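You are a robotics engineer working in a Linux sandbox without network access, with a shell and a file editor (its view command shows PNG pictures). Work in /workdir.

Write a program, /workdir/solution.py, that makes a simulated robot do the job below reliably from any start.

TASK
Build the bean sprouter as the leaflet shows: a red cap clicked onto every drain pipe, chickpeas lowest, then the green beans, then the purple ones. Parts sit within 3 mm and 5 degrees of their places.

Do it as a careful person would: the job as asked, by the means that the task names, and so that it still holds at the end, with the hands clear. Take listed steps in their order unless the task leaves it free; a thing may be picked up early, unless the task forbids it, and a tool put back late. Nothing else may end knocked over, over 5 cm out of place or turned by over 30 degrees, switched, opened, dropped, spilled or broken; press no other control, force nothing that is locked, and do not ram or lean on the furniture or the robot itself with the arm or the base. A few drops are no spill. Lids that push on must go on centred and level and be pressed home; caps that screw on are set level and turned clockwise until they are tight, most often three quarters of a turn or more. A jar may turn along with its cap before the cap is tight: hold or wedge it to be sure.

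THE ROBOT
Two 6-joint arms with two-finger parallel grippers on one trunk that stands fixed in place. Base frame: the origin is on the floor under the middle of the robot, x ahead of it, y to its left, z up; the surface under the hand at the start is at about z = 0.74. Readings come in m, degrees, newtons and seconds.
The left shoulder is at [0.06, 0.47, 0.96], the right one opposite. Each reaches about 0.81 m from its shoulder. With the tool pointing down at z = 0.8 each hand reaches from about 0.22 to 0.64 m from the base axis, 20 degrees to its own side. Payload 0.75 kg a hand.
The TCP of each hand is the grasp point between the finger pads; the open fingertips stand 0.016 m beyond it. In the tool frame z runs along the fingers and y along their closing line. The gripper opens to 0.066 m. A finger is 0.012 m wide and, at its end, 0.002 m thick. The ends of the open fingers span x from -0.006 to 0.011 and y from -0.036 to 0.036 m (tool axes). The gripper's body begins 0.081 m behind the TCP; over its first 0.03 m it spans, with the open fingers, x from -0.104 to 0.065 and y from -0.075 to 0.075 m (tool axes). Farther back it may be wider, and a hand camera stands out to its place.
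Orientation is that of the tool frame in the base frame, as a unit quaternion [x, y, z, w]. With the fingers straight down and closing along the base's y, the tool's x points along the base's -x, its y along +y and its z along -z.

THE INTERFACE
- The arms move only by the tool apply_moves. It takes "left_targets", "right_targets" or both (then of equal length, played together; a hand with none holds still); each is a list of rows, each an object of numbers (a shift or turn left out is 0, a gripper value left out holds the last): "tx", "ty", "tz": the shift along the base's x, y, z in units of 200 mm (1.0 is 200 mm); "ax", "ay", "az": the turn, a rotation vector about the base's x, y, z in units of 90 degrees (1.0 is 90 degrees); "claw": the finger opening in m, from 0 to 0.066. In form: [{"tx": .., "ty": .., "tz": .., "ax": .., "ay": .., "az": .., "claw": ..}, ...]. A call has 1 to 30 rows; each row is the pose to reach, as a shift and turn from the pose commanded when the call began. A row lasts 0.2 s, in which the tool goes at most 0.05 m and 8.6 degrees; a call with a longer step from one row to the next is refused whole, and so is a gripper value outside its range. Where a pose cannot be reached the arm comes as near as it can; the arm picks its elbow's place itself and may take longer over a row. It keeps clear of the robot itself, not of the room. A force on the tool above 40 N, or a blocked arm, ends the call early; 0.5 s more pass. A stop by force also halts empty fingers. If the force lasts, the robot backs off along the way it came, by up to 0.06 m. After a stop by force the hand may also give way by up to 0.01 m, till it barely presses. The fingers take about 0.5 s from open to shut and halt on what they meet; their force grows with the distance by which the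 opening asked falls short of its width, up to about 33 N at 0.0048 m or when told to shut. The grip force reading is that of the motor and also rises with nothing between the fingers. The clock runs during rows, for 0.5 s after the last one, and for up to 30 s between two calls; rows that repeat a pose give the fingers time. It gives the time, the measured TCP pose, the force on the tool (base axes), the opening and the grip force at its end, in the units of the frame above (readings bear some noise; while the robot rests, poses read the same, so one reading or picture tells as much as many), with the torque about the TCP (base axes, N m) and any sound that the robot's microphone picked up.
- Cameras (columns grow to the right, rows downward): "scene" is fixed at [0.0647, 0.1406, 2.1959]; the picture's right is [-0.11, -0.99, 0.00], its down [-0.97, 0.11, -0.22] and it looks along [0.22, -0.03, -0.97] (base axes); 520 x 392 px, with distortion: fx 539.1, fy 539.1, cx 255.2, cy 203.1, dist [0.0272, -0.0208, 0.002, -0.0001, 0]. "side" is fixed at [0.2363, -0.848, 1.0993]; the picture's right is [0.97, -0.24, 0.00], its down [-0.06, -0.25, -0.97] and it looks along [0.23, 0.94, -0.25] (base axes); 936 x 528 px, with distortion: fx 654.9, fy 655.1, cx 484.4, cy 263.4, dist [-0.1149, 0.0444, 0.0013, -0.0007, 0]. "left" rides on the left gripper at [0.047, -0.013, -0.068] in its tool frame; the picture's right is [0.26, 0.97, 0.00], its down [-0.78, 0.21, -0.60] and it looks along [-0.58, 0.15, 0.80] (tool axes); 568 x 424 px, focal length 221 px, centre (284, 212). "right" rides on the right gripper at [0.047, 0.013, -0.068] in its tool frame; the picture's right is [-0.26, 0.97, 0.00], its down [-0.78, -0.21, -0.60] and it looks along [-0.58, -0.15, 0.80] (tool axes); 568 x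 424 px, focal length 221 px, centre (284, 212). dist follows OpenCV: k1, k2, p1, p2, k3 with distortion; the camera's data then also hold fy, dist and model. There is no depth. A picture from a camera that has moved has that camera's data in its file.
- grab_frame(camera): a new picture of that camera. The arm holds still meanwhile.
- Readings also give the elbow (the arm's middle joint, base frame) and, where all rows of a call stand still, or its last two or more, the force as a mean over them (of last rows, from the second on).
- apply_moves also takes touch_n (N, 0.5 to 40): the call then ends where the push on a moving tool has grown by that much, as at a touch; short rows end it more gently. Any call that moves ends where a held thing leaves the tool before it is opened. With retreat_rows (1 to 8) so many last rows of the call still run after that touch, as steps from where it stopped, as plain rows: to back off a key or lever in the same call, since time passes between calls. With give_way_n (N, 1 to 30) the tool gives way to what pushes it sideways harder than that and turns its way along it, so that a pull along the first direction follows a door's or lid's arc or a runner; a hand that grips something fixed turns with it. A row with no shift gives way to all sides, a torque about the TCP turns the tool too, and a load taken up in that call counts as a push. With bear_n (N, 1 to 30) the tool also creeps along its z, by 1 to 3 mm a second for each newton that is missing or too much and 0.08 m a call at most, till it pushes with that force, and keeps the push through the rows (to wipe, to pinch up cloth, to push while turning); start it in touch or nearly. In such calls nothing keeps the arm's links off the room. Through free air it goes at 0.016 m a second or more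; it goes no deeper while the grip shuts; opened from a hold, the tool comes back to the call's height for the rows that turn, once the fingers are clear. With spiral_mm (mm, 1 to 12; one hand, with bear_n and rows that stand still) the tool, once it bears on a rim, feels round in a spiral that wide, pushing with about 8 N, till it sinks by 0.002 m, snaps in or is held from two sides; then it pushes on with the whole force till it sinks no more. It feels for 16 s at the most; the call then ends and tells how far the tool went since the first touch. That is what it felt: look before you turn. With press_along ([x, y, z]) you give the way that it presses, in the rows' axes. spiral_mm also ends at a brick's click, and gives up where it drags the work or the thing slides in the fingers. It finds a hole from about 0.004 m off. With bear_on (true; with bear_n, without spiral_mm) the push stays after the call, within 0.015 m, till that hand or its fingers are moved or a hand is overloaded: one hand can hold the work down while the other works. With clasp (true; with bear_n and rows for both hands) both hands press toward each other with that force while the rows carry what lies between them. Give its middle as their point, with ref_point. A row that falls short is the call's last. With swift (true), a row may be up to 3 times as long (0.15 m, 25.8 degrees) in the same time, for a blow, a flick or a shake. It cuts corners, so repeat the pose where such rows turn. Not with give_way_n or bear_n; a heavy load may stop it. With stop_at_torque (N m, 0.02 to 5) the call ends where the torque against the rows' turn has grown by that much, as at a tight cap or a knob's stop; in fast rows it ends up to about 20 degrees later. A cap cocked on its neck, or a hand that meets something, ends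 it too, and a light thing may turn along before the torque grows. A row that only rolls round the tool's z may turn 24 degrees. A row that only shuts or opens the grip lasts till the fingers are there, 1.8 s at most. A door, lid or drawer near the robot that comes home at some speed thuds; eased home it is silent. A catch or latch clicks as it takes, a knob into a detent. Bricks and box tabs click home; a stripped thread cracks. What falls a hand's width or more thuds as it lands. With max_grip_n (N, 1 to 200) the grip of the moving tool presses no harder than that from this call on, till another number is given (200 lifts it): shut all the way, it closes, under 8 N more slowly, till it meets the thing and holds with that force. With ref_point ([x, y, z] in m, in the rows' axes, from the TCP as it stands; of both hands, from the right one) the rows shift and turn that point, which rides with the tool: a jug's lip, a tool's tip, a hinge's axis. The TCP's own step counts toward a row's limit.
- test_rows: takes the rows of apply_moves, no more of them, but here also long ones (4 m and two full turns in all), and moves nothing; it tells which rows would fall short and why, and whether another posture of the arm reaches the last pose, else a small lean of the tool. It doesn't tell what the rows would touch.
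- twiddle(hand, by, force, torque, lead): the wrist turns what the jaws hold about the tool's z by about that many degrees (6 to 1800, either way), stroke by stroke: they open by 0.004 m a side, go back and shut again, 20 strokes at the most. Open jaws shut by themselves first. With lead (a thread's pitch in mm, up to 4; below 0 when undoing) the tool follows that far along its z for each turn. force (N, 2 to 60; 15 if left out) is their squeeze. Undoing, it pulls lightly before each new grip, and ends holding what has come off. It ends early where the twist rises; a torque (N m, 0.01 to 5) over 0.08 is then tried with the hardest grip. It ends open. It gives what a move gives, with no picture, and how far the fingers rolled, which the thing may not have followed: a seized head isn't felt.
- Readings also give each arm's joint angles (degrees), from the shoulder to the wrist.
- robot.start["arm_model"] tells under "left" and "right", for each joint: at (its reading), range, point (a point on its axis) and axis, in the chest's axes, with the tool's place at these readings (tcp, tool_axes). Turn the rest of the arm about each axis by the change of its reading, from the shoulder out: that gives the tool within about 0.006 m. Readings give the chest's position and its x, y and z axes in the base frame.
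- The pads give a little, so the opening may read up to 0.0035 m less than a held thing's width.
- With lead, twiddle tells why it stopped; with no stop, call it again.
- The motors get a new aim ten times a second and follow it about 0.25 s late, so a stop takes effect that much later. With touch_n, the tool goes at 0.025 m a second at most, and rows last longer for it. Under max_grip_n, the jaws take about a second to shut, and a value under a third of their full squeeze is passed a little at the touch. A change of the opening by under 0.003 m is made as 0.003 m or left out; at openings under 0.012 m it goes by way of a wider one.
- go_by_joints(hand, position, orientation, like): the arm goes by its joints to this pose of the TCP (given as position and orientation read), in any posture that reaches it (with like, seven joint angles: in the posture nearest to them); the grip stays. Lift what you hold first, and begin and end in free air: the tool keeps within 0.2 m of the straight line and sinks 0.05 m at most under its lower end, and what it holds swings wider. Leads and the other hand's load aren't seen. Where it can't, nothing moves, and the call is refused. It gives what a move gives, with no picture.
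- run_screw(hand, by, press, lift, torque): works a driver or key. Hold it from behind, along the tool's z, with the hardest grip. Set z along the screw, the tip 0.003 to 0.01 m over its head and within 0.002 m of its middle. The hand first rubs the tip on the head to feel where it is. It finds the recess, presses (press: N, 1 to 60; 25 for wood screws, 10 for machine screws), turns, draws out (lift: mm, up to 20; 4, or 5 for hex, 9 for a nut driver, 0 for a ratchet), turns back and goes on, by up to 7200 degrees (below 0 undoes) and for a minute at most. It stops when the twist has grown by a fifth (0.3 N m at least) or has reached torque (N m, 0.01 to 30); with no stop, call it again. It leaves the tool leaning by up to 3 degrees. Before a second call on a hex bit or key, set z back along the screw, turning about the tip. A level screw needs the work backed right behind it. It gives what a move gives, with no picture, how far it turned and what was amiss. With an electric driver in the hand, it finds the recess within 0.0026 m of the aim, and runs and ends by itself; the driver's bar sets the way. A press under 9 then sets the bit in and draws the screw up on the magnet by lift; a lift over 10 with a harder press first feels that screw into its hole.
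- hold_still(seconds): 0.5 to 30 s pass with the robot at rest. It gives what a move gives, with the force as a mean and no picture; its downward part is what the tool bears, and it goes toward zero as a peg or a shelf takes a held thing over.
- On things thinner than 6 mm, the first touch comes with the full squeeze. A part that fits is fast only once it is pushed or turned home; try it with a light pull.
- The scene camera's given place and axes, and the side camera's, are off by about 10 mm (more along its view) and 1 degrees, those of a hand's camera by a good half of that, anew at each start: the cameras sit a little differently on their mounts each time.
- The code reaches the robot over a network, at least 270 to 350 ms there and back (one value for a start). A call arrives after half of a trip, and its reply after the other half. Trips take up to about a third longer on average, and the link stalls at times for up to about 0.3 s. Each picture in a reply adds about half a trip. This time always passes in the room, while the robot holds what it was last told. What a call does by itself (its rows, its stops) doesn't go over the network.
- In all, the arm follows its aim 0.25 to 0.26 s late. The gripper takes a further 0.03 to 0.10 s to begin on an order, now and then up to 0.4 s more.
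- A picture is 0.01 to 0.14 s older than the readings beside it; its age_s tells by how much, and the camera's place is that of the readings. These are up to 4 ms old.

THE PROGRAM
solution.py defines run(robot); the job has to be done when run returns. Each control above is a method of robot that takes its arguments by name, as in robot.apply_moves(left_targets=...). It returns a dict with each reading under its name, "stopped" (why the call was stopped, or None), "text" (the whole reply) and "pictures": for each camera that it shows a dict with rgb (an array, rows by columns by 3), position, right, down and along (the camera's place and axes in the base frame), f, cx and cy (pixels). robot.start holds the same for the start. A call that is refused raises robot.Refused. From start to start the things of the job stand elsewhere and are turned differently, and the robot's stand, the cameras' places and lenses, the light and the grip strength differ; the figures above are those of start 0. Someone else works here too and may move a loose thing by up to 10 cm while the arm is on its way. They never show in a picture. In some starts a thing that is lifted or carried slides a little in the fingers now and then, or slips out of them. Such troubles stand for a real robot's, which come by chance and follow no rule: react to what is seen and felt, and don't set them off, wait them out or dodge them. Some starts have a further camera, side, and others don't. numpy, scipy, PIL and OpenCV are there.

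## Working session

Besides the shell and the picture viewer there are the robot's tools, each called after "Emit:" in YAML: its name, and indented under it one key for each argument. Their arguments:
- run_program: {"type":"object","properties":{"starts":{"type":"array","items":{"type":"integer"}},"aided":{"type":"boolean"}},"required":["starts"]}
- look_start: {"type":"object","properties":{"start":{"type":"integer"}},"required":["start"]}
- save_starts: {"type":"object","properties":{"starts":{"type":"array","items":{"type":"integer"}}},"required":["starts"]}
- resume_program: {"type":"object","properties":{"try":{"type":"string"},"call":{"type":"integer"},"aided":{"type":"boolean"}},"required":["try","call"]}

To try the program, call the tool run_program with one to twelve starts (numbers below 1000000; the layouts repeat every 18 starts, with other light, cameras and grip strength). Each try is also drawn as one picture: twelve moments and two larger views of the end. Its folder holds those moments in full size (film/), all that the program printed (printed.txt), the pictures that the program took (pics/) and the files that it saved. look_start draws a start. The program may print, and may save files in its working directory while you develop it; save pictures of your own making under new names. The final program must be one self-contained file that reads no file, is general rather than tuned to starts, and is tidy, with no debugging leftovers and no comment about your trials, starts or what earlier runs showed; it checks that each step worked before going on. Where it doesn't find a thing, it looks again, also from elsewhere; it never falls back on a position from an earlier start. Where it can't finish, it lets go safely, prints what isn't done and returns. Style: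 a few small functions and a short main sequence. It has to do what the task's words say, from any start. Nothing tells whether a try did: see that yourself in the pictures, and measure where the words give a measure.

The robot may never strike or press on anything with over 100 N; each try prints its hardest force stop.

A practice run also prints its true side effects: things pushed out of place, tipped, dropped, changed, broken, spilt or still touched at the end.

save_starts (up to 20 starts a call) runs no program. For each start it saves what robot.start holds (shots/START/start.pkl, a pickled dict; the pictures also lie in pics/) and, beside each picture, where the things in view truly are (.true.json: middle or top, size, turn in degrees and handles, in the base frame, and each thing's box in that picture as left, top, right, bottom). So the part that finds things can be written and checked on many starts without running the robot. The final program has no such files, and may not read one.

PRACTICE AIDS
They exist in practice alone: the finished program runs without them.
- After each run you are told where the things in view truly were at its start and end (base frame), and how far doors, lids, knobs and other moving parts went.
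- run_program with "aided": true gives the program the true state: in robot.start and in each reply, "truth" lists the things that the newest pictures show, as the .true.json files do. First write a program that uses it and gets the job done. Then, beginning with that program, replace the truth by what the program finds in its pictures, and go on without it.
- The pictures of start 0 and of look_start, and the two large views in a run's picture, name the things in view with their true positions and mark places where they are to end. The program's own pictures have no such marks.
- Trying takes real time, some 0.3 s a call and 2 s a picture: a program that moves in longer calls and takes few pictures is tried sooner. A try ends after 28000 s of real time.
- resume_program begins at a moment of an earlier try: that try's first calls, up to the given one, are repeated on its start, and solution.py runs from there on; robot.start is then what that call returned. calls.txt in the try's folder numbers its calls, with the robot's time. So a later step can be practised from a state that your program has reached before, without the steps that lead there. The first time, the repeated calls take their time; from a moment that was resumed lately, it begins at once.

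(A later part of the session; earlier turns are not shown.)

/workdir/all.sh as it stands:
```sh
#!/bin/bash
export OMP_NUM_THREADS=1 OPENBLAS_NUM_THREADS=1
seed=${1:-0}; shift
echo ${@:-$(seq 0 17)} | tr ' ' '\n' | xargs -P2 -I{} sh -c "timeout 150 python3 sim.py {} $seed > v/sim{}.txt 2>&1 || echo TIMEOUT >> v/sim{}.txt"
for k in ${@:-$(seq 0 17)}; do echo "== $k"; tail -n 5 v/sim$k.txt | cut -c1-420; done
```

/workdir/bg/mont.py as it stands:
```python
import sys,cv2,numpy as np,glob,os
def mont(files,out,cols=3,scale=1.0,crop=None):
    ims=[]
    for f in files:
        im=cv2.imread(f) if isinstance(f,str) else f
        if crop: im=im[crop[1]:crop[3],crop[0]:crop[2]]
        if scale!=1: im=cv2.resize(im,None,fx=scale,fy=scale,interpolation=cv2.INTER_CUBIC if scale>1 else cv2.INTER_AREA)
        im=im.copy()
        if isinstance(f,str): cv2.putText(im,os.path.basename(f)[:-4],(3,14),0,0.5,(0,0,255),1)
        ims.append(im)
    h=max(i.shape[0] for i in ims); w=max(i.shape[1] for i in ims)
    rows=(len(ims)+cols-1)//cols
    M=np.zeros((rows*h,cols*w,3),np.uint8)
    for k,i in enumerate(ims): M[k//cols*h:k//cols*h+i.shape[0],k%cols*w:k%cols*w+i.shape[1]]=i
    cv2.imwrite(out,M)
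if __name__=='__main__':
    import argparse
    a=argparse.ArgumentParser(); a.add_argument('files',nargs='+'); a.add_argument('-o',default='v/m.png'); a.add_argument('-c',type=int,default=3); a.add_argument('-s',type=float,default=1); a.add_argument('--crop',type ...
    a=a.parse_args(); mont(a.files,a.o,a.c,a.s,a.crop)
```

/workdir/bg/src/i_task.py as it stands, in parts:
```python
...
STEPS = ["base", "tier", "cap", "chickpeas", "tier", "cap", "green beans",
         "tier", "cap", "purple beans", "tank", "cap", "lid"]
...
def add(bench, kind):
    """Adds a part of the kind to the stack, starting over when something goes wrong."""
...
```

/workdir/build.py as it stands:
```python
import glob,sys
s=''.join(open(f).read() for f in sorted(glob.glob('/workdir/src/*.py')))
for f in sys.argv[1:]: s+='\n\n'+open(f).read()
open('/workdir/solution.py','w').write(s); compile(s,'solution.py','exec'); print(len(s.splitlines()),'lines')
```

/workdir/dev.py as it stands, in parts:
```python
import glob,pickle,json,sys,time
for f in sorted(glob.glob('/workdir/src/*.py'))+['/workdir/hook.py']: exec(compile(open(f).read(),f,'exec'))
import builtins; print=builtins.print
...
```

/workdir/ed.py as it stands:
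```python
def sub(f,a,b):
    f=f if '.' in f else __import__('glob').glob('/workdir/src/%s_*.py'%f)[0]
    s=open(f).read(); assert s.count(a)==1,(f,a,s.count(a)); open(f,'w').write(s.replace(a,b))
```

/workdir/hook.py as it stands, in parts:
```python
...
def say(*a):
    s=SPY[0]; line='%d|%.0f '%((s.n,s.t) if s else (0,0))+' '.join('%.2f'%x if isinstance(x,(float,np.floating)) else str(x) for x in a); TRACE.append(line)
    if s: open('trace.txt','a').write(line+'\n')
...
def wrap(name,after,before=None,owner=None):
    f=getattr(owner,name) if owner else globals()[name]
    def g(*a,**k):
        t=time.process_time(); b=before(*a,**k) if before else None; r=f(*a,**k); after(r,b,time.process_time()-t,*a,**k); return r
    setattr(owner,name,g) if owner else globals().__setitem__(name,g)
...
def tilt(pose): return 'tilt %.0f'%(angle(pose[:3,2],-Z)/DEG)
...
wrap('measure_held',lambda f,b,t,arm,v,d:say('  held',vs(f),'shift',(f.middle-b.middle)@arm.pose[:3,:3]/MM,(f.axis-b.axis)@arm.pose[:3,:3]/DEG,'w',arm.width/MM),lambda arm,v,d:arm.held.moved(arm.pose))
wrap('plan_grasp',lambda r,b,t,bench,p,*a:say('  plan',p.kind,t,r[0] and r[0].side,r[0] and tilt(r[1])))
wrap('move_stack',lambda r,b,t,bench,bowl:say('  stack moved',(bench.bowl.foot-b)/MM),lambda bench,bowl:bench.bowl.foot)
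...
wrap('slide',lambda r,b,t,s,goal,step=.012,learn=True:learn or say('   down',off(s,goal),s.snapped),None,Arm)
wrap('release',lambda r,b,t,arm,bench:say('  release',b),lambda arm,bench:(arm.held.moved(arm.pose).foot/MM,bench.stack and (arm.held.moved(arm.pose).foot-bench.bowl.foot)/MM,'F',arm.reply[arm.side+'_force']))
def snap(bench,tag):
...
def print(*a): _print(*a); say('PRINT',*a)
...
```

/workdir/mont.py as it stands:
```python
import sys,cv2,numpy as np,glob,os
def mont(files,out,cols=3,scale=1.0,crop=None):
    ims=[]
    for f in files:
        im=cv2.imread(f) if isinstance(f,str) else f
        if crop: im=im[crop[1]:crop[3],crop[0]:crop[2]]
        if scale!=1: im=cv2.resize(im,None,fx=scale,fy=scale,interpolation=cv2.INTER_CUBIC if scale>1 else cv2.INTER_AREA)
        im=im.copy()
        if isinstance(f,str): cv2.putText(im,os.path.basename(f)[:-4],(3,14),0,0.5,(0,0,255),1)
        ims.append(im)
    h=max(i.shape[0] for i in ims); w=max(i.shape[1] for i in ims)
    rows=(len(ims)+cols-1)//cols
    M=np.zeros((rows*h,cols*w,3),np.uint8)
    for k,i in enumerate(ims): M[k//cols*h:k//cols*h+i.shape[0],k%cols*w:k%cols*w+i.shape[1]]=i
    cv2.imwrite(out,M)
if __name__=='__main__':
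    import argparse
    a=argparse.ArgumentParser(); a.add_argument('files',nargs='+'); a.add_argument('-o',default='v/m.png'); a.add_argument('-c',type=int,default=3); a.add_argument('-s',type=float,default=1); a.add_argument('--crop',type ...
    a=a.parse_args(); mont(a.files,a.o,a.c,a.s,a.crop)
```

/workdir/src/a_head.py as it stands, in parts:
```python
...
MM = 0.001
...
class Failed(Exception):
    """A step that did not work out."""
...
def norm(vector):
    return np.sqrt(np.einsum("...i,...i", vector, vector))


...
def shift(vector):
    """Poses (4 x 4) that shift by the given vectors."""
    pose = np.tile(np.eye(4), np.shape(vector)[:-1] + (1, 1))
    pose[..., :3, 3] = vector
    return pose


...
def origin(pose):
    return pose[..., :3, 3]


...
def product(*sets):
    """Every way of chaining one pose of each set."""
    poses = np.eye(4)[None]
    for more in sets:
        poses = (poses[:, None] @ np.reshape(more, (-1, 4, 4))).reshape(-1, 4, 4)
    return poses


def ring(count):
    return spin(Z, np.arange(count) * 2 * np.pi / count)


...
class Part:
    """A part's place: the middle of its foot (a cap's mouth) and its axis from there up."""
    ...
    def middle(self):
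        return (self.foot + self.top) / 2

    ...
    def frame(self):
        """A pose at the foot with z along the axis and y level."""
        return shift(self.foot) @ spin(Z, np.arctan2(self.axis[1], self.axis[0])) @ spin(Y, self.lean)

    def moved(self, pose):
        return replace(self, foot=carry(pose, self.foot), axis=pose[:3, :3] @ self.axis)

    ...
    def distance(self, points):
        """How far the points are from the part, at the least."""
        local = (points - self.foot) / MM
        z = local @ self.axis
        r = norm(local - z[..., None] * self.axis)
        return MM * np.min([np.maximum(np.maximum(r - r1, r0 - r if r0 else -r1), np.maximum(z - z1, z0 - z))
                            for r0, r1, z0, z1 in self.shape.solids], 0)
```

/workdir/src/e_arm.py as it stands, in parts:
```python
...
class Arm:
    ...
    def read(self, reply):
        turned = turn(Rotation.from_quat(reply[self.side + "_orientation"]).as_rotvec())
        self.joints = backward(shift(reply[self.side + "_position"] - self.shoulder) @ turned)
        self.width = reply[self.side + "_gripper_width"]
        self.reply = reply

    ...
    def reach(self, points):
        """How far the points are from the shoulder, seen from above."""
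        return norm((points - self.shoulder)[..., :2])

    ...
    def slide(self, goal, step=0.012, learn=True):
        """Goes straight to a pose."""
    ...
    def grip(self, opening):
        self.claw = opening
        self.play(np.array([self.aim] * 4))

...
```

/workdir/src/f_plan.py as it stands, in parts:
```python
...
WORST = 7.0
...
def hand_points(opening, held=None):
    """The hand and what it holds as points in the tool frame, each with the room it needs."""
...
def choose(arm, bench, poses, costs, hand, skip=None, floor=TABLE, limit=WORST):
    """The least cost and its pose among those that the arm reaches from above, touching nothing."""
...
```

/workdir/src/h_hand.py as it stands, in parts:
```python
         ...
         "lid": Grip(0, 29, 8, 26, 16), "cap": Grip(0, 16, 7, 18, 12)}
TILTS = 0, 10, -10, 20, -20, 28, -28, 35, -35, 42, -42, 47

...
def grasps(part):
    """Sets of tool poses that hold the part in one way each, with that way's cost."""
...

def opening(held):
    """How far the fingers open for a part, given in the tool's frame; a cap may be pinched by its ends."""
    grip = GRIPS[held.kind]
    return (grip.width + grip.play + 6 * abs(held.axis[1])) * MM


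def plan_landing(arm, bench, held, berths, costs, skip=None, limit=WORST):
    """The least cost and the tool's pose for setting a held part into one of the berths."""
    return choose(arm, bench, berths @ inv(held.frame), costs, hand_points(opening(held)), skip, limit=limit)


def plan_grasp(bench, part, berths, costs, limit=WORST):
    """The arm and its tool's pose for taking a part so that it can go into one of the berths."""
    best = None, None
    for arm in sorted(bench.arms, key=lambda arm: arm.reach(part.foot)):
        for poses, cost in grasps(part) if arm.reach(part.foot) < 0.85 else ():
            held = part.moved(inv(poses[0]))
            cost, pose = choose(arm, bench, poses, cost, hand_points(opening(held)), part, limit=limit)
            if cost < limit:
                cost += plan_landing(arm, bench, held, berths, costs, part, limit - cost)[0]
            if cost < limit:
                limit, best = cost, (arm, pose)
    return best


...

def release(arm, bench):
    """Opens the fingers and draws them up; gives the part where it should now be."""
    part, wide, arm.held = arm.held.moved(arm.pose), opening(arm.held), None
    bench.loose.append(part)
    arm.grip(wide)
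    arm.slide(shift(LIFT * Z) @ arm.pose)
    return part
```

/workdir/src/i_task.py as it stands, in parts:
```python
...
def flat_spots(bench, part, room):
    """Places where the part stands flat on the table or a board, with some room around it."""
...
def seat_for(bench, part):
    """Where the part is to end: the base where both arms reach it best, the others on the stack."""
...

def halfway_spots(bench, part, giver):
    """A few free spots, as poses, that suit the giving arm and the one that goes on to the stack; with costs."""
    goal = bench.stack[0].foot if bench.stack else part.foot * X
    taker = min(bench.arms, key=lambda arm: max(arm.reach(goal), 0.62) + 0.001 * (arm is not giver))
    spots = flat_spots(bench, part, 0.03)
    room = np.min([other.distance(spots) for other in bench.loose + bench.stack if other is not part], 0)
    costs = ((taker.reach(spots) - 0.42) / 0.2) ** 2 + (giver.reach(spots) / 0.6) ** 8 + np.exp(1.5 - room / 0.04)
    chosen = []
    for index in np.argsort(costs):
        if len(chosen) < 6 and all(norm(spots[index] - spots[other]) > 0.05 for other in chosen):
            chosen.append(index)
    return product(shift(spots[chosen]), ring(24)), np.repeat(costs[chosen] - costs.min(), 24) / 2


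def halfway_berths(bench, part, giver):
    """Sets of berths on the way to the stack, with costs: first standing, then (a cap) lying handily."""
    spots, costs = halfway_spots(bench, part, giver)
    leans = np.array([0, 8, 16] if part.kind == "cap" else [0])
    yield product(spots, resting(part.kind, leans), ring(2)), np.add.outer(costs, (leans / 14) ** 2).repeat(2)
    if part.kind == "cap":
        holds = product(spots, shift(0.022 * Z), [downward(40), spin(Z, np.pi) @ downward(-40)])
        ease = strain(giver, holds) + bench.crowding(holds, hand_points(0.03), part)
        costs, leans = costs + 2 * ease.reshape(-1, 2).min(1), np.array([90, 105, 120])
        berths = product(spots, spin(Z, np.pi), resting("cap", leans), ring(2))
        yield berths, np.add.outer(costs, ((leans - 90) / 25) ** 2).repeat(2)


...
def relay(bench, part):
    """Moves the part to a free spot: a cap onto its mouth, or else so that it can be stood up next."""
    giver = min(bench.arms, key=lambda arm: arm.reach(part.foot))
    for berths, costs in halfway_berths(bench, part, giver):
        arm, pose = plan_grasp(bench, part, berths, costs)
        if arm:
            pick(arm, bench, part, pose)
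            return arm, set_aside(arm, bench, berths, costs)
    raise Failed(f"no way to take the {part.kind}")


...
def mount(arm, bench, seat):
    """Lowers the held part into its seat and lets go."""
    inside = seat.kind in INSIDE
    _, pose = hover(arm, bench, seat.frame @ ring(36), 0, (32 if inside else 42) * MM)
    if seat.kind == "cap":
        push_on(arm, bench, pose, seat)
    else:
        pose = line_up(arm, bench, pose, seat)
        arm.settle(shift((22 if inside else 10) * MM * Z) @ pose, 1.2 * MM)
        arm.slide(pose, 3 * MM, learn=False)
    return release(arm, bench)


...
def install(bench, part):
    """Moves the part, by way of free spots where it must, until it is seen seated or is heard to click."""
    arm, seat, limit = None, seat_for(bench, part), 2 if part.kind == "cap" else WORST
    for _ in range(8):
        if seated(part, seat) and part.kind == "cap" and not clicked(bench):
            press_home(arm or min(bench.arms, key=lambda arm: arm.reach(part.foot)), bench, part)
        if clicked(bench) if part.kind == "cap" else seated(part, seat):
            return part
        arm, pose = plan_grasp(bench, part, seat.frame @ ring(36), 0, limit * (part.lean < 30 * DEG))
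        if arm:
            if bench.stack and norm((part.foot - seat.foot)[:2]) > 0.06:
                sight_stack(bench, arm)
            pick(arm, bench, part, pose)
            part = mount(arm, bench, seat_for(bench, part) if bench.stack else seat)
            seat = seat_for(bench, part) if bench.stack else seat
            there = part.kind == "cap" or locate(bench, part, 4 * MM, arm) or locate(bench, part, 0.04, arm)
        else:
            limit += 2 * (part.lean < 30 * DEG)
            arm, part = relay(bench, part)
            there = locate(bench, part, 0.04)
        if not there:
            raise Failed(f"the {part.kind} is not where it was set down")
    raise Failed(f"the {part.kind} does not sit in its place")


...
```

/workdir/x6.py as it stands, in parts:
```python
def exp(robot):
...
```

```bash
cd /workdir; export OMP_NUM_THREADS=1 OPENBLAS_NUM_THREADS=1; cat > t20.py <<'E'
import sys; k,seed,upto=sys.argv[1:4]; sys.argv=['',k,seed,'-i']
try: exec(open('sim.py').read())
except SystemExit: pass
for kind in STEPS[:int(upto)]: add(B,kind)
print([(p.kind[:4],(p.middle[:2]/MM).round().tolist()) for p in B.loose+B.stack[:1]],[(origin(b)[:2]/MM).round().tolist() for b in B.boards])
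_relay=relay; N=[0]
def relay(bench,part):
    N[0]+=1
    if N[0]>3: raise SystemExit
    giver=min(B.arms,key=lambda a:a.reach(part.foot)); sp,co=halfway_spots(B,part,giver)
    print(part.middle/MM,giver.side,(origin(sp[::24])[:,:2]/MM).round().tolist(),co[::24])
    r=_relay(bench,part); print(' ->',r[0].side,r[1].middle/MM,[a.reach(r[1].foot)/MM for a in B.arms],[a.reach(B.stack[0].foot)/MM for a in B.arms]); return r
add(B,STEPS[int(upto)])
E
(python3 t20.py 3 0 3 > v/a.txt 2>&1 &  python3 t20.py 5 0 8 > v/b.txt 2>&1; wait); cat v/a.txt v/b.txt | cut -c1-400; python3 t20.py 10 0 5 | cut -c1-400
```

```text
[('tier', [644.0, 475.0]), ('chic', [574.0, -18.0]), ('gree', [576.0, -179.0]), ('tier', [455.0, 505.0]), ('purp', [451.0, -44.0]), ('tank', [454.0, 272.0]), ('lid', [432.0, -231.0]), ('cap', [491.0, 370.0]), ('cap', [336.0, -130.0]), ('cap', [344.0, -192.0]), ('base', [370.0, 110.0])] [[493.0, -118.0], [499.0, 344.0]]
[574. -18. 766.] right [[580.0, -50.0], [510.0, 90.0], [560.0, 90.0], [535.0, 135.0], [590.0, 130.0], [590.0, 265.0]] [ 0.   0.   0.9  1.4  2.9 11.4]
 -> right [580.  -50.  766.5] [np.float64(735.391052434009), np.float64(668.4309986827365)] [np.float64(475.0789408087877), np.float64(657.6473218982958)]
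[580.  -50.  766.5] right [[580.0, -50.0], [510.0, 90.0], [560.0, 90.0], [535.0, 135.0], [590.0, 130.0], [590.0, 265.0]] [ 0.   0.   0.9  1.4  2.9 11.4]
 -> right [580.  -50.  766.5] [np.float64(735.3910524340093), np.float64(668.4309986827367)] [np.float64(475.0789408087877), np.float64(657.6473218982958)]
[580.  -50.  766.5] right [[580.0, -50.0], [510.0, 90.0], [560.0, 90.0], [535.0, 135.0], [590.0, 130.0], [590.0, 265.0]] [ 0.   0.   0.9  1.4  2.9 11.4]
 -> right [580.  -50.  766.5] [np.float64(735.3910524340093), np.float64(668.4309986827367)] [np.float64(475.0789408087877), np.float64(657.6473218982958)]
[('purp', [412.0, -308.0]), ('tank', [395.0, 27.0]), ('lid', [412.0, -452.0]), ('cap', [391.0, 272.0]), ('cap', [306.0, 257.0]), ('base', [320.0, -125.0])] [[441.0, 99.0], [457.0, -380.0]]
[391. 272. 749.] left [[300.0, 130.0], [300.0, -15.0], [300.0, 80.0], [340.0, 160.0], [390.0, 165.0], [440.0, 165.0]] [0.  0.1 0.1 0.2 0.5 0.7]
 -> left [300.  130.  766.5] [np.float64(415.62383044383364), np.float64(649.2612927111545)] [np.float64(649.3265742290237), np.float64(432.00115740585716)]
[300. 130. 764.] left [[300.0, 130.0], [300.0, -15.0], [300.0, 80.0], [340.0, 160.0], [390.0, 165.0], [440.0, 165.0]] [0.  0.1 0.1 0.2 0.5 0.7]
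 -> left [300.  130.  764.5] [np.float64(416.17304093369563), np.float64(646.219776856141)] [np.float64(649.3265742290237), np.float64(432.00115740585716)]
[300. 130. 764.] left [[300.0, 130.0], [300.0, -15.0], [300.0, 80.0], [340.0, 160.0], [390.0, 165.0], [440.0, 165.0]] [0.  0.1 0.1 0.2 0.5 0.7]
 -> left [300.  130.  764.5] [np.float64(416.1730409336957), np.float64(646.219776856141)] [np.float64(649.3265742290237), np.float64(432.00115740585716)]
[('gree', [635.0, -437.0]), ('tier', [474.0, 300.0]), ('purp', [459.0, -277.0]), ('tank', [466.0, 122.0]), ('lid', [490.0, -455.0]), ('cap', [344.0, 330.0]), ('cap', [372.0, 62.0]), ('cap', [362.0, -410.0]), ('base', [380.0, -65.0])] [[507.0, -330.0], [507.0, 160.0]]
[372.  62. 761.] left [[365.0, 45.0], [365.0, 115.0], [415.0, 40.0], [365.0, 165.0], [485.0, -10.0], [385.0, 215.0]] [0.  0.4 0.5 0.5 0.7 0.7]
 -> left [365.   45.  766.5] [np.float64(520.5615769182624), np.float64(597.6569168118725)] [np.float64(623.397946740282), np.float64(516.1637337124725)]
[365.  45. 764.] left [[365.0, 45.0], [365.0, 115.0], [415.0, 40.0], [365.0, 165.0], [485.0, -10.0], [385.0, 215.0]] [0.  0.4 0.5 0.5 0.7 0.7]
 -> left [365.   45.  764.5] [np.float64(523.1156659860223), np.float64(598.5398900658171)] [np.float64(623.397946740282), np.float64(516.1637337124725)]
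[365.  45. 764.] left [[365.0, 45.0], [365.0, 115.0], [415.0, 40.0], [365.0, 165.0], [485.0, -10.0], [385.0, 215.0]] [0.  0.4 0.5 0.5 0.7 0.7]
 -> left [365.   45.  764.5] [np.float64(523.1156659860223), np.float64(598.5398900658172)] [np.float64(623.397946740282), np.float64(516.1637337124725)]
```

```bash
cd /workdir; export OMP_NUM_THREADS=1 OPENBLAS_NUM_THREADS=1; cat > t21.py <<'E'
import sys; k,seed,upto,x,y=sys.argv[1:6]; sys.argv=['',k,seed,'-i']
try: exec(open('sim.py').read())
except SystemExit: pass
for kind in STEPS[:int(upto)]: add(B,kind)
c=min((p for p in B.loose if p.kind=='cap'),key=lambda p:norm(p.foot[:2]-[float(x),float(y)])); c.foot=np.array([float(x),float(y),.752]); c.axis=Z
seat=seat_for(B,c)
for arm in B.arms:
    out=[]
    for poses,cost in grasps(c):
        held=c.moved(inv(poses[0]))
        out.append((tilt(poses[0])[5:],round(float(choose(arm,B,poses,cost,hand_points(opening(held)),c,limit=50)[0]),1),round(float(plan_landing(arm,B,held,seat.frame@ring(36),0,c,50)[0]),1)))
    print(arm.side,out)
E
(python3 t21.py 5 0 8 .3 .13 > v/a.txt 2>&1 &  python3 t21.py 10 0 5 .365 .045 > v/b.txt 2>&1; wait); cat v/a.txt v/b.txt | cut -c1-400
```

```text
left [('0', 0.1, inf), ('10', 0.2, inf), ('10', 0.2, inf), ('20', 0.4, inf), ('20', 0.5, inf), ('28', 0.8, inf), ('28', 0.9, inf), ('35', 1.1, inf), ('35', 1.2, inf), ('42', 1.6, inf), ('42', 1.7, inf), ('47', 2.0, inf)]
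right [('0', inf, 0.4), ('10', inf, 0.6), ('10', inf, 0.6), ('20', 1.0, inf), ('20', 1.1, inf), ('28', 1.1, inf), ('28', 1.3, inf), ('35', 1.5, inf), ('35', 1.7, inf), ('42', 2.6, inf), ('42', 3.0, inf), ('47', inf, inf)]
left [('0', 0.9, inf), ('10', 0.5, inf), ('10', inf, inf), ('20', 0.7, inf), ('20', 0.7, inf), ('28', 1.2, inf), ('28', 1.1, inf), ('35', 1.6, inf), ('35', 1.8, inf), ('42', 2.0, inf), ('42', 2.3, inf), ('47', 2.3, inf)]
right [('0', inf, 0.4), ('10', inf, 0.7), ('10', inf, 0.7), ('20', inf, inf), ('20', inf, inf), ('28', 2.2, inf), ('28', 2.3, inf), ('35', 2.3, inf), ('35', 2.8, inf), ('42', 2.6, inf), ('42', inf, inf), ('47', 2.9, inf)]
```

```bash
cd /workdir; export OMP_NUM_THREADS=1 OPENBLAS_NUM_THREADS=1; cat >> ed.py <<'E'
def cut(f,a,b,new):
    p=f if '.' in f else __import__('glob').glob('/workdir/src/%s_*.py'%f)[0]; s=open(p).read(); i=s.index(a); j=s.index(b,i) if b else len(s); open(p,'w').write(s[:i]+new+s[j:])
E
cat > /tmp/e3.py <<'E'
import sys; sys.path.insert(0,'/workdir')
from ed import sub,cut
sub('h','''    """The arm and its tool's pose for taking a part so that it can go into one of the berths."""
    best = None, None
''','''    """The cost, arm and tool's pose for taking a part so that it can go into one of the berths."""
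    best = WORST, None, None
''')
sub('h','limit, best = cost, (arm, pose)','limit, best = cost, (cost, arm, pose)')
cut('i','def halfway_spots','def halfway_berths','''def halfway_spots(bench, part, giver):
    """A few free spots that suit the giving arm, as poses, with the costs of going on from there."""
    spots, seat = flat_spots(bench, part, 0.02), seat_for(bench, part)
    room = np.min([other.distance(spots) for other in bench.loose + bench.stack if other is not part], 0)
    costs, chosen = (giver.reach(spots) / 0.62) ** 8 + np.exp(1 - room / 0.04), []
    for taker in bench.arms * 4:
        further = np.array([costs + (taker.reach(spots) / 0.52) ** 8]
                           + [np.where(norm(spots - spots[other]) < 0.04, np.inf, 0) for other in chosen])
        if taker.reach(seat.foot) < 0.64 and np.isfinite(further.sum(0)).any():
            chosen.append(further.sum(0).argmin())
    if not chosen:
        raise Failed(f"no free spot for the {part.kind}")
    onward = [plan_grasp(bench, Part(part.kind, spot, Z), seat.frame @ ring(36), 0)[0] for spot in spots[chosen]]
    costs = onward + costs[chosen] / 4
    return product(shift(spots[chosen]), ring(24)), np.repeat(costs - costs.min(), 24)


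''')
sub('i','arm, pose = plan_grasp(bench, part, berths, costs)','_, arm, pose = plan_grasp(bench, part, berths, costs)')
sub('i','arm, pose = plan_grasp(bench, part, seat.frame @ ring(36), 0, limit *','_, arm, pose = plan_grasp(bench, part, seat.frame @ ring(36), 0, limit *')
sub('/workdir/hook.py',"wrap('plan_grasp',lambda r,b,t,bench,p,*a:say('  plan',p.kind,t,r[0] and r[0].side,r[0] and tilt(r[1])))","wrap('plan_grasp',lambda r,b,t,bench,p,*a:p in bench.loose and a[2:]!=(0,) and say('  plan',p.kind,r[0],r[1] and r[1].side,r[1] and tilt(r[2])))")
E
python3 /tmp/e3.py; time ./all.sh 0 3 5 10 0 | cut -c1-640; cat v/sim3.txt v/sim10.txt | cut -c300-900
```

```text
== 3
green beans: no way to take the green beans
3 site [370. 110.] calls 390 time 985 cpu 27 bas:l0/0.4 tie:l0/0.3 cap:l28/2.2 cap:l0/0.4 chi:NoneNone/7.0 chi:l42/2.8 chi:l10/1.0 tie:l11/0.2 cap:NoneNone/7.0 cap:l10/0.3 cap:l35/1.5 cap:l0/0.6 gre:NoneNone/7.0 gre:NoneNone/7.0 tie:l0/0.4 cap:r28/1.9 cap:l10/1.4 pur:l20/2.1 tan:l0/0.2 cap:NoneNone/7.0 cap:r0/0.4 cap:l10/1.3 lid:r35/1.3
== 5
5 site [ 320. -125.] calls 386 time 985 cpu 23 bas:r0/0.2 tie:l20/1.0 cap:r28/2.0 cap:r0/0.5 chi:r0/0.6 tie:l20/0.8 cap:r28/1.8 cap:r0/0.6 gre:r0/0.8 tie:l31/0.9 cap:l20/3.0 cap:r0/1.2 pur:r0/0.5 tan:r10/0.7 cap:NoneNone/7.0 cap:l0/3.4 cap:l28/1.4 cap:r0/0.9 lid:r0/0.1
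== 10
cap: the cap does not sit in its place
cap: the cap does not sit in its place
cap: the cap does not sit in its place
10 site [380. -65.] calls 694 time 1619 cpu 55 bas:r20/1.2 tie:l20/1.1 cap:NoneNone/7.0 cap:r28/2.3 cap:r28/1.8 cap:r0/0.4 chi:r10/0.9 tie:l10/0.7 cap:NoneNone/7.0 cap:l10/6.1 cap:l28/6.2 cap:NoneNone/7.0 cap:l0/4.8 cap:NoneNone/7.0 cap:l0/4.8 cap:NoneNone/7.0 cap:l0/4.8 cap:NoneNone/7.0 cap:l0/4.8 cap:NoneNone/7.0 cap:l0/4.8 cap:NoneNone/7.0 cap:l0/4.8 gre:r10/1.0 tie:l10/0.6 cap:NoneNone/7.0 cap:l0/0.1 cap:NoneNone
== 0
0 site [330.  45.] calls 362 time 918 cpu 19 bas:l0/0.2 tie:l0/0.3 cap:l35/3.2 cap:l0/0.8 chi:r10/1.3 tie:l0/0.3 cap:r28/1.7 cap:r10/0.9 gre:r10/1.0 tie:l0/0.3 cap:l35/2.1 cap:l0/0.5 pur:r10/0.9 tan:l0/0.3 cap:r28/1.7 cap:r10/1.0 lid:r20/0.6

/7.0 cap:r0/0.4 cap:l10/1.3 lid:r35/1.3



 cap:NoneNone/7.0 cap:l0/4.8 cap:NoneNone/7.0 cap:l0/4.8 gre:r10/1.0 tie:l10/0.6 cap:NoneNone/7.0 cap:l0/0.1 cap:NoneNone/7.0 cap:l0/0.1 cap:NoneNone/7.0 cap:l0/0.1 cap:NoneNone/7.0 cap:l0/0.1 cap:NoneNone/7.0 cap:l0/0.1 cap:NoneNone/7.0 cap:l0/0.1 cap:NoneNone/7.0 cap:l0/0.1 cap:NoneNone/7.0 cap:l0/0.1 pur:r0/0.6 tan:l20/0.7 cap:NoneNone/7.0 cap:l0/0.1 cap:NoneNone/7.0 cap:l0/0.1 cap:NoneNone/7.0 cap:l0/0.1 cap:NoneNone/7.0 cap:l0/0.1 cap:NoneNone/7.0 cap:l0/0.1 cap:NoneNone/7.0 cap:l0/0.1 cap:NoneNone/7.0 cap:l0/0.1 cap:NoneNone/7.0 cap:l0/0.1 lid:r0/0.2
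real	1m21.378s
user	2m1.690s
sys	0m6.471s
```

```bash
cd /workdir; python3 mont.py shots/3/pics/000_scene.png shots/10/pics/000_scene.png shots/5/pics/000_scene.png -c 3 -s 1.25; ls shots/3/pics shots/10/pics | head -30 | tr '\n' ' '
```

```text
shots/10/pics: 000_left.json 000_left.png 000_left.true.json 000_right.json 000_right.png 000_right.true.json 000_scene.json 000_scene.png 000_scene.true.json 000_side.json 000_side.png 000_side.true.json  shots/3/pics: 000_left.json 000_left.png 000_left.true.json 000_right.json 000_right.png 000_right.true.json 000_scene.json 000_scene.png 000_scene.true.json 000_side.json 000_side.png 000_side.true.json 
```

View /workdir/v/m.png

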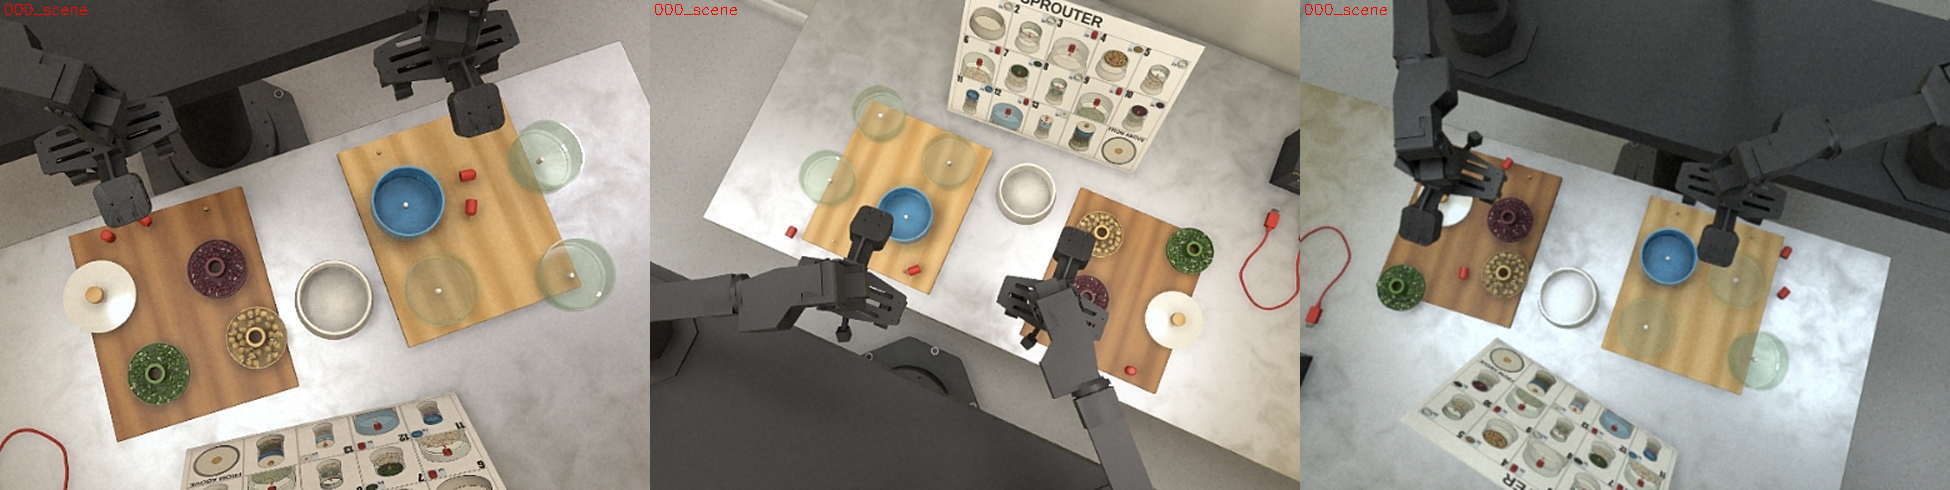

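```bash
cd /workdir; export OMP_NUM_THREADS=1 OPENBLAS_NUM_THREADS=1; cat > /tmp/e4.py <<'E'
import sys; sys.path.insert(0,'/workdir')
from ed import sub,cut
sub('h','def opening(held):','def opening(held, share=1.0):')
sub('h','(grip.width + grip.play + 6','(grip.width + share * grip.play + 6')
sub('h','''    return choose(arm, bench, berths @ inv(held.frame), costs, hand_points(opening(held)), skip, limit=limit)
''','''    points, room = hand_points(opening(held, SNUG))
    return choose(arm, bench, berths @ inv(held.frame), costs, (points, room / 2), skip, limit=limit)
''')
sub('h','TILTS = 0,','SNUG = 0.55\nTILTS = 0,')
sub('h','def release(arm, bench):','def release(arm, bench, share=1.0):')
sub('h','opening(arm.held), None','opening(arm.held, share), None')
sub('i','''        arm.slide(pose, 3 * MM, learn=False)
    return release(arm, bench)
''','''        arm.slide(pose, 3 * MM, learn=False)
    return release(arm, bench, SNUG)
''')
sub('i','taker.reach(seat.foot) < 0.64','taker.reach(seat.foot) < 0.68')
sub('/workdir/hook.py',"lambda r,b,t,arm,bench:say('  release',b),lambda arm,bench:","lambda r,b,t,arm,bench,*a:say('  release',b),lambda arm,bench,*a:")
E
python3 /tmp/e4.py; time ./all.sh 0 3 5 10 8 | cut -c1-640
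```

```text
== 3
3 site [370. 110.] calls 374 time 953 cpu 20 bas:l0/0.4 tie:l0/0.3 cap:l28/2.1 cap:l0/0.5 chi:r28/2.9 tie:l11/0.2 cap:l20/4.2 cap:l0/0.5 gre:r28/2.0 tie:l0/0.3 cap:r28/1.7 cap:l10/1.2 pur:l20/2.0 tan:l0/0.2 cap:NoneNone/7.0 cap:r0/0.4 cap:l10/1.2 lid:r35/1.3
== 5
5 site [ 320. -125.] calls 387 time 990 cpu 26 bas:r0/0.2 tie:l20/1.0 cap:r28/2.0 cap:r0/0.6 chi:r0/0.5 tie:l20/0.8 cap:r28/1.8 cap:r0/0.7 gre:r0/0.7 tie:l31/0.8 cap:l20/2.9 cap:r10/1.1 pur:r0/0.5 tan:r10/0.6 cap:NoneNone/7.0 cap:l0/3.4 cap:l28/1.4 cap:r10/0.8 lid:r0/0.1
== 10
10 site [380. -65.] calls 362 time 923 cpu 16 bas:r20/1.2 tie:l20/1.1 cap:NoneNone/7.0 cap:r20/1.9 cap:r28/1.6 cap:r0/0.5 chi:r10/0.8 tie:l10/0.6 cap:l20/3.4 cap:l20/1.4 gre:r10/0.8 tie:l10/0.5 cap:l20/3.7 cap:l20/1.3 pur:r0/0.5 tan:l20/0.6 cap:r0/0.8 lid:r0/0.2
== 8
8 site [380.  45.] calls 364 time 936 cpu 19 bas:l0/0.2 tie:l0/0.4 cap:r28/2.0 cap:r10/0.8 chi:r20/1.9 tie:l0/0.3 cap:r28/2.1 cap:r10/1.0 gre:r20/1.6 tie:l0/0.3 cap:NoneNone/7.0 cap:l20/3.6 cap:l28/1.4 cap:l0/0.6 pur:r20/1.2 tan:l0/0.2 cap:l0/0.7 lid:r20/0.8
real	0m45.652s
user	1m18.710s
sys	0m4.078s
```

```bash
cd /workdir; python3 build.py hook.py
```

```text
1504 lines
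```

Emit:
run_program:
  starts: [0,7,3,10]
  aided: true

```text
start 0: the program ran to its end; ended at 1128 s after 509 calls; force stops 0; side effects: none; picture: runs/017_start0/film.png
truly, at the start (base frame, m): sprouter base middle [0.481, 0.062, 0.762], turned -106.0 degrees; sprouter tier middle [0.608, 0.437, 0.774], turned -146.0 degrees; chickpea sieve middle [0.557, -0.108, 0.766], turned -90.0 degrees; sprouter tier middle [0.543, 0.249, 0.774], turned -99.0 degrees; mung bean sieve middle [0.599, -0.272, 0.766], turned -14.0 degrees; sprouter tier middle [0.422, 0.414, 0.774], turned -99.0 degrees; adzuki bean sieve middle [0.412, -0.108, 0.766], turned -90.0 degrees; water tank middle [0.399, 0.271, 0.774], turned -99.0 degrees; sprouter lid middle [0.431, -0.287, 0.77], turned -4.0 degrees; siphon cap middle [0.311, 0.32, 0.761], turned -179.0 degrees; siphon cap middle [0.299, 0.262, 0.761], turned -117.0 degrees; siphon cap middle [0.337, -0.159, 0.761], turned -139.0 degrees; siphon cap middle [0.258, -0.159, 0.749], turned 179.0 degrees; dark bamboo board middle [0.457, -0.18, 0.75], turned -90.0 degrees; light bamboo board middle [0.455, 0.335, 0.75], turned -99.0 degrees
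truly, at the end (base frame, m): sprouter base middle [0.327, 0.043, 0.762], turned -122.0 degrees; sprouter tier middle [0.325, 0.042, 0.877], turned 159.0 degrees; chickpea sieve middle [0.326, 0.044, 0.797], turned -62.0 degrees; sprouter tier middle [0.326, 0.043, 0.801], turned -125.0 degrees; mung bean sieve middle [0.327, 0.042, 0.835], turned 36.0 degrees; sprouter tier middle [0.326, 0.042, 0.839], turned -119.0 degrees; adzuki bean sieve middle [0.326, 0.04, 0.873], turned -59.0 degrees; water tank middle [0.325, 0.041, 0.915], turned -110.0 degrees; sprouter lid middle [0.324, 0.041, 0.949], turned 90.0 degrees; siphon cap middle [0.326, 0.043, 0.795], turned -162.0 degrees; siphon cap middle [0.325, 0.041, 0.909], turned 2.0 degrees; siphon cap middle [0.326, 0.042, 0.833], turned 40.0 degrees; siphon cap middle [0.325, 0.042, 0.871], turned -15.0 degrees
cap: the cap is not in the hand
calls 509 pics 140 real 2098

start 7: the program ran to its end; ended at 1395 s after 632 calls; force stops 0; side effects: none; picture: runs/017_start7/film.png
truly, at the start (base frame, m): sprouter base middle [0.474, 0.069, 0.762], turned -98.0 degrees; sprouter tier middle [0.565, 0.474, 0.771], turned 5.0 degrees; chickpea sieve middle [0.541, -0.145, 0.766], turned -93.0 degrees; sprouter tier middle [0.557, 0.238, 0.774], turned -90.0 degrees; mung bean sieve middle [0.543, -0.256, 0.766], turned -90.0 degrees; sprouter tier middle [0.424, 0.472, 0.771], turned -8.0 degrees; adzuki bean sieve middle [0.369, -0.125, 0.766], turned -90.0 degrees; water tank middle [0.396, 0.215, 0.774], turned 89.0 degrees; sprouter lid middle [0.398, -0.256, 0.77], turned -90.0 degrees; siphon cap middle [0.382, 0.308, 0.761], turned 49.0 degrees; siphon cap middle [0.413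, 0.354, 0.761], turned 85.0 degrees; siphon cap middle [0.295, -0.22, 0.761], turned 98.0 degrees; siphon cap middle [0.3, -0.302, 0.761], turned -47.0 degrees; light bamboo board middle [0.457, 0.31, 0.75], turned -90.0 degrees; dark bamboo board middle [0.444, -0.184, 0.75], turned -90.0 degrees
truly, at the end (base frame, m): sprouter base middle [0.324, 0.039, 0.762], turned -152.0 degrees; sprouter tier middle [0.325, 0.038, 0.839], turned -55.0 degrees; chickpea sieve middle [0.324, 0.04, 0.797], turned -67.0 degrees; sprouter tier middle [0.324, 0.038, 0.801], turned -121.0 degrees; mung bean sieve middle [0.325, 0.039, 0.835], turned -53.0 degrees; sprouter tier middle [0.326, 0.038, 0.877], turned -114.0 degrees; adzuki bean sieve middle [0.328, 0.038, 0.873], turned -51.0 degrees; water tank middle [0.326, 0.039, 0.915], turned 90.0 degrees; sprouter lid middle [0.325, 0.04, 0.949], turned -131.0 degrees; siphon cap middle [0.324, 0.038, 0.795], turned 179.0 degrees; siphon cap middle [0.325, 0.038, 0.833], turned -7.0 degrees; siphon cap middle [0.326, 0.038, 0.871], turned 44.0 degrees; siphon cap middle [0.326, 0.039, 0.909], turned 18.0 degrees
green beans: the stack is not to be found
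purple beans: the purple beans does not sit in its place
calls 632 pics 174 real 2755

start 3: the program ran to its end; ended at 2704 s after 1366 calls; force stops 0; side effects: none; picture: runs/017_start3/film.png
truly, at the start (base frame, m): sprouter base middle [0.557, 0.115, 0.762], turned -90.0 degrees; sprouter tier middle [0.644, 0.475, 0.774], turned 3.0 degrees; chickpea sieve middle [0.574, -0.018, 0.766], turned 176.0 degrees; sprouter tier middle [0.599, 0.273, 0.774], turned -90.0 degrees; mung bean sieve middle [0.576, -0.179, 0.766], turned 74.0 degrees; sprouter tier middle [0.455, 0.505, 0.771], turned 5.0 degrees; adzuki bean sieve middle [0.451, -0.044, 0.766], turned -92.0 degrees; water tank middle [0.454, 0.272, 0.774], turned -90.0 degrees; sprouter lid middle [0.432, -0.231, 0.77], turned 9.0 degrees; siphon cap middle [0.491, 0.37, 0.761], turned 51.0 degrees; siphon cap middle [0.44, 0.384, 0.761], turned 11.0 degrees; siphon cap middle [0.336, -0.13, 0.761], turned 21.0 degrees; siphon cap middle [0.344, -0.192, 0.764], turned -92.0 degrees; dark bamboo board middle [0.493, -0.118, 0.75], turned -92.0 degrees; light bamboo board middle [0.499, 0.344, 0.75], turned -90.0 degrees
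truly, at the end (base frame, m): sprouter base middle [0.365, 0.121, 0.762], turned -96.0 degrees; sprouter tier middle [0.363, 0.12, 0.839], turned -36.0 degrees; chickpea sieve middle [0.363, 0.122, 0.797], turned -165.0 degrees; sprouter tier middle [0.364, 0.121, 0.801], turned -97.0 degrees; mung bean sieve middle [0.363, 0.12, 0.835], turned 120.0 degrees; sprouter tier middle [0.361, 0.12, 0.877], turned -1.0 degrees; adzuki bean sieve middle [0.361, 0.119, 0.873], turned -70.0 degrees; water tank middle [0.366, 0.117, 0.918], turned 117.0 degrees; sprouter lid middle [0.432, -0.231, 0.77], turned 9.0 degrees; siphon cap middle [0.364, 0.121, 0.795], turned 176.0 degrees; siphon cap middle [0.363, 0.12, 0.833], turned -116.0 degrees; siphon cap middle [0.361, 0.12, 0.871], turned -63.0 degrees; siphon cap middle [0.344, -0.192, 0.764], turned -92.0 degrees
purple beans: the purple beans does not sit in its place
tank: the tank does not sit in its place
tank: the tank does not sit in its place
tank: the tank does not sit in its place
tank: the tank does not sit in its place
tank: the tank does not sit in its place
tank: the tank does not sit in its place
Stopped, as the tank could not be put in. Not done: tank, cap, lid.
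calls 1366 pics 341 real 6686

start 10: the program ran to its end; ended at 3015 s after 1597 calls; force stops 0; side effects: none; picture: runs/017_start10/film.png
truly, at the start (base frame, m): sprouter base middle [0.612, -0.085, 0.762], turned 67.0 degrees; sprouter tier middle [0.644, 0.263, 0.774], turned -107.0 degrees; chickpea sieve middle [0.593, -0.256, 0.766], turned -84.0 degrees; sprouter tier middle [0.607, 0.088, 0.774], turned -90.0 degrees; mung bean sieve middle [0.635, -0.437, 0.766], turned -18.0 degrees; sprouter tier middle [0.474, 0.3, 0.774], turned 26.0 degrees; adzuki bean sieve middle [0.459, -0.277, 0.766], turned -73.0 degrees; water tank middle [0.466, 0.122, 0.774], turned -94.0 degrees; sprouter lid middle [0.49, -0.455, 0.77], turned 92.0 degrees; siphon cap middle [0.344, 0.33, 0.749], turned 86.0 degrees; siphon cap middle [0.372, 0.062, 0.761], turned 129.0 degrees; siphon cap middle [0.32, -0.292, 0.752], turned 170.0 degrees; siphon cap middle [0.362, -0.41, 0.764], turned -90.0 degrees; dark bamboo board middle [0.507, -0.33, 0.75], turned -90.0 degrees; light bamboo board middle [0.507, 0.16, 0.75], turned -90.0 degrees
truly, at the end (base frame, m): sprouter base middle [0.372, -0.082, 0.762], turned 75.0 degrees; sprouter tier middle [0.375, -0.079, 0.842], turned 125.0 degrees; chickpea sieve middle [0.373, -0.082, 0.797], turned -52.0 degrees; sprouter tier middle [0.372, -0.081, 0.801], turned -113.0 degrees; mung bean sieve middle [0.377, -0.078, 0.838], turned 13.0 degrees; sprouter tier middle [0.474, 0.3, 0.774], turned 26.0 degrees; adzuki bean sieve middle [0.458, -0.278, 0.766], turned -73.0 degrees; water tank middle [0.466, 0.122, 0.774], turned -94.0 degrees; sprouter lid middle [0.489, -0.456, 0.77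], turned 92.0 degrees; siphon cap middle [0.344, 0.33, 0.749], turned 86.0 degrees; siphon cap middle [0.372, -0.081, 0.795], turned 149.0 degrees; siphon cap middle [0.371, -0.341, 0.764], turned 82.0 degrees; siphon cap middle [0.376, -0.079, 0.836], turned -35.0 degrees
base: the right arm was stopped: stopped in row 5 (right hand): the arm was blocked; the commanded pose is now the measured one
base: the right arm was stopped: stopped in row 5 (right hand): the arm was blocked; the commanded pose is now the measured one
tier: the tier has moved
tier: the tier has moved
tier: the tier does not sit in its place
tier: the tier does not sit in its place
tier: the tier has moved
cap: the cap does not go over the pipe
green beans: the green beans does not sit in its place
green beans: the green beans does not sit in its place
green beans: the green beans does not sit in its place
green beans: the right arm was stopped: stopped in row 6 (right hand): the held thing left the tool; the commanded pose is now the measured one
green beans: the green beans does not sit in its place
green beans: the green beans does not sit in its place
Stopped, as the green beans could not be put in. Not done: green beans, tier, cap, purple beans, tank, cap, lid.
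calls 1597 pics 384 real 6526
```

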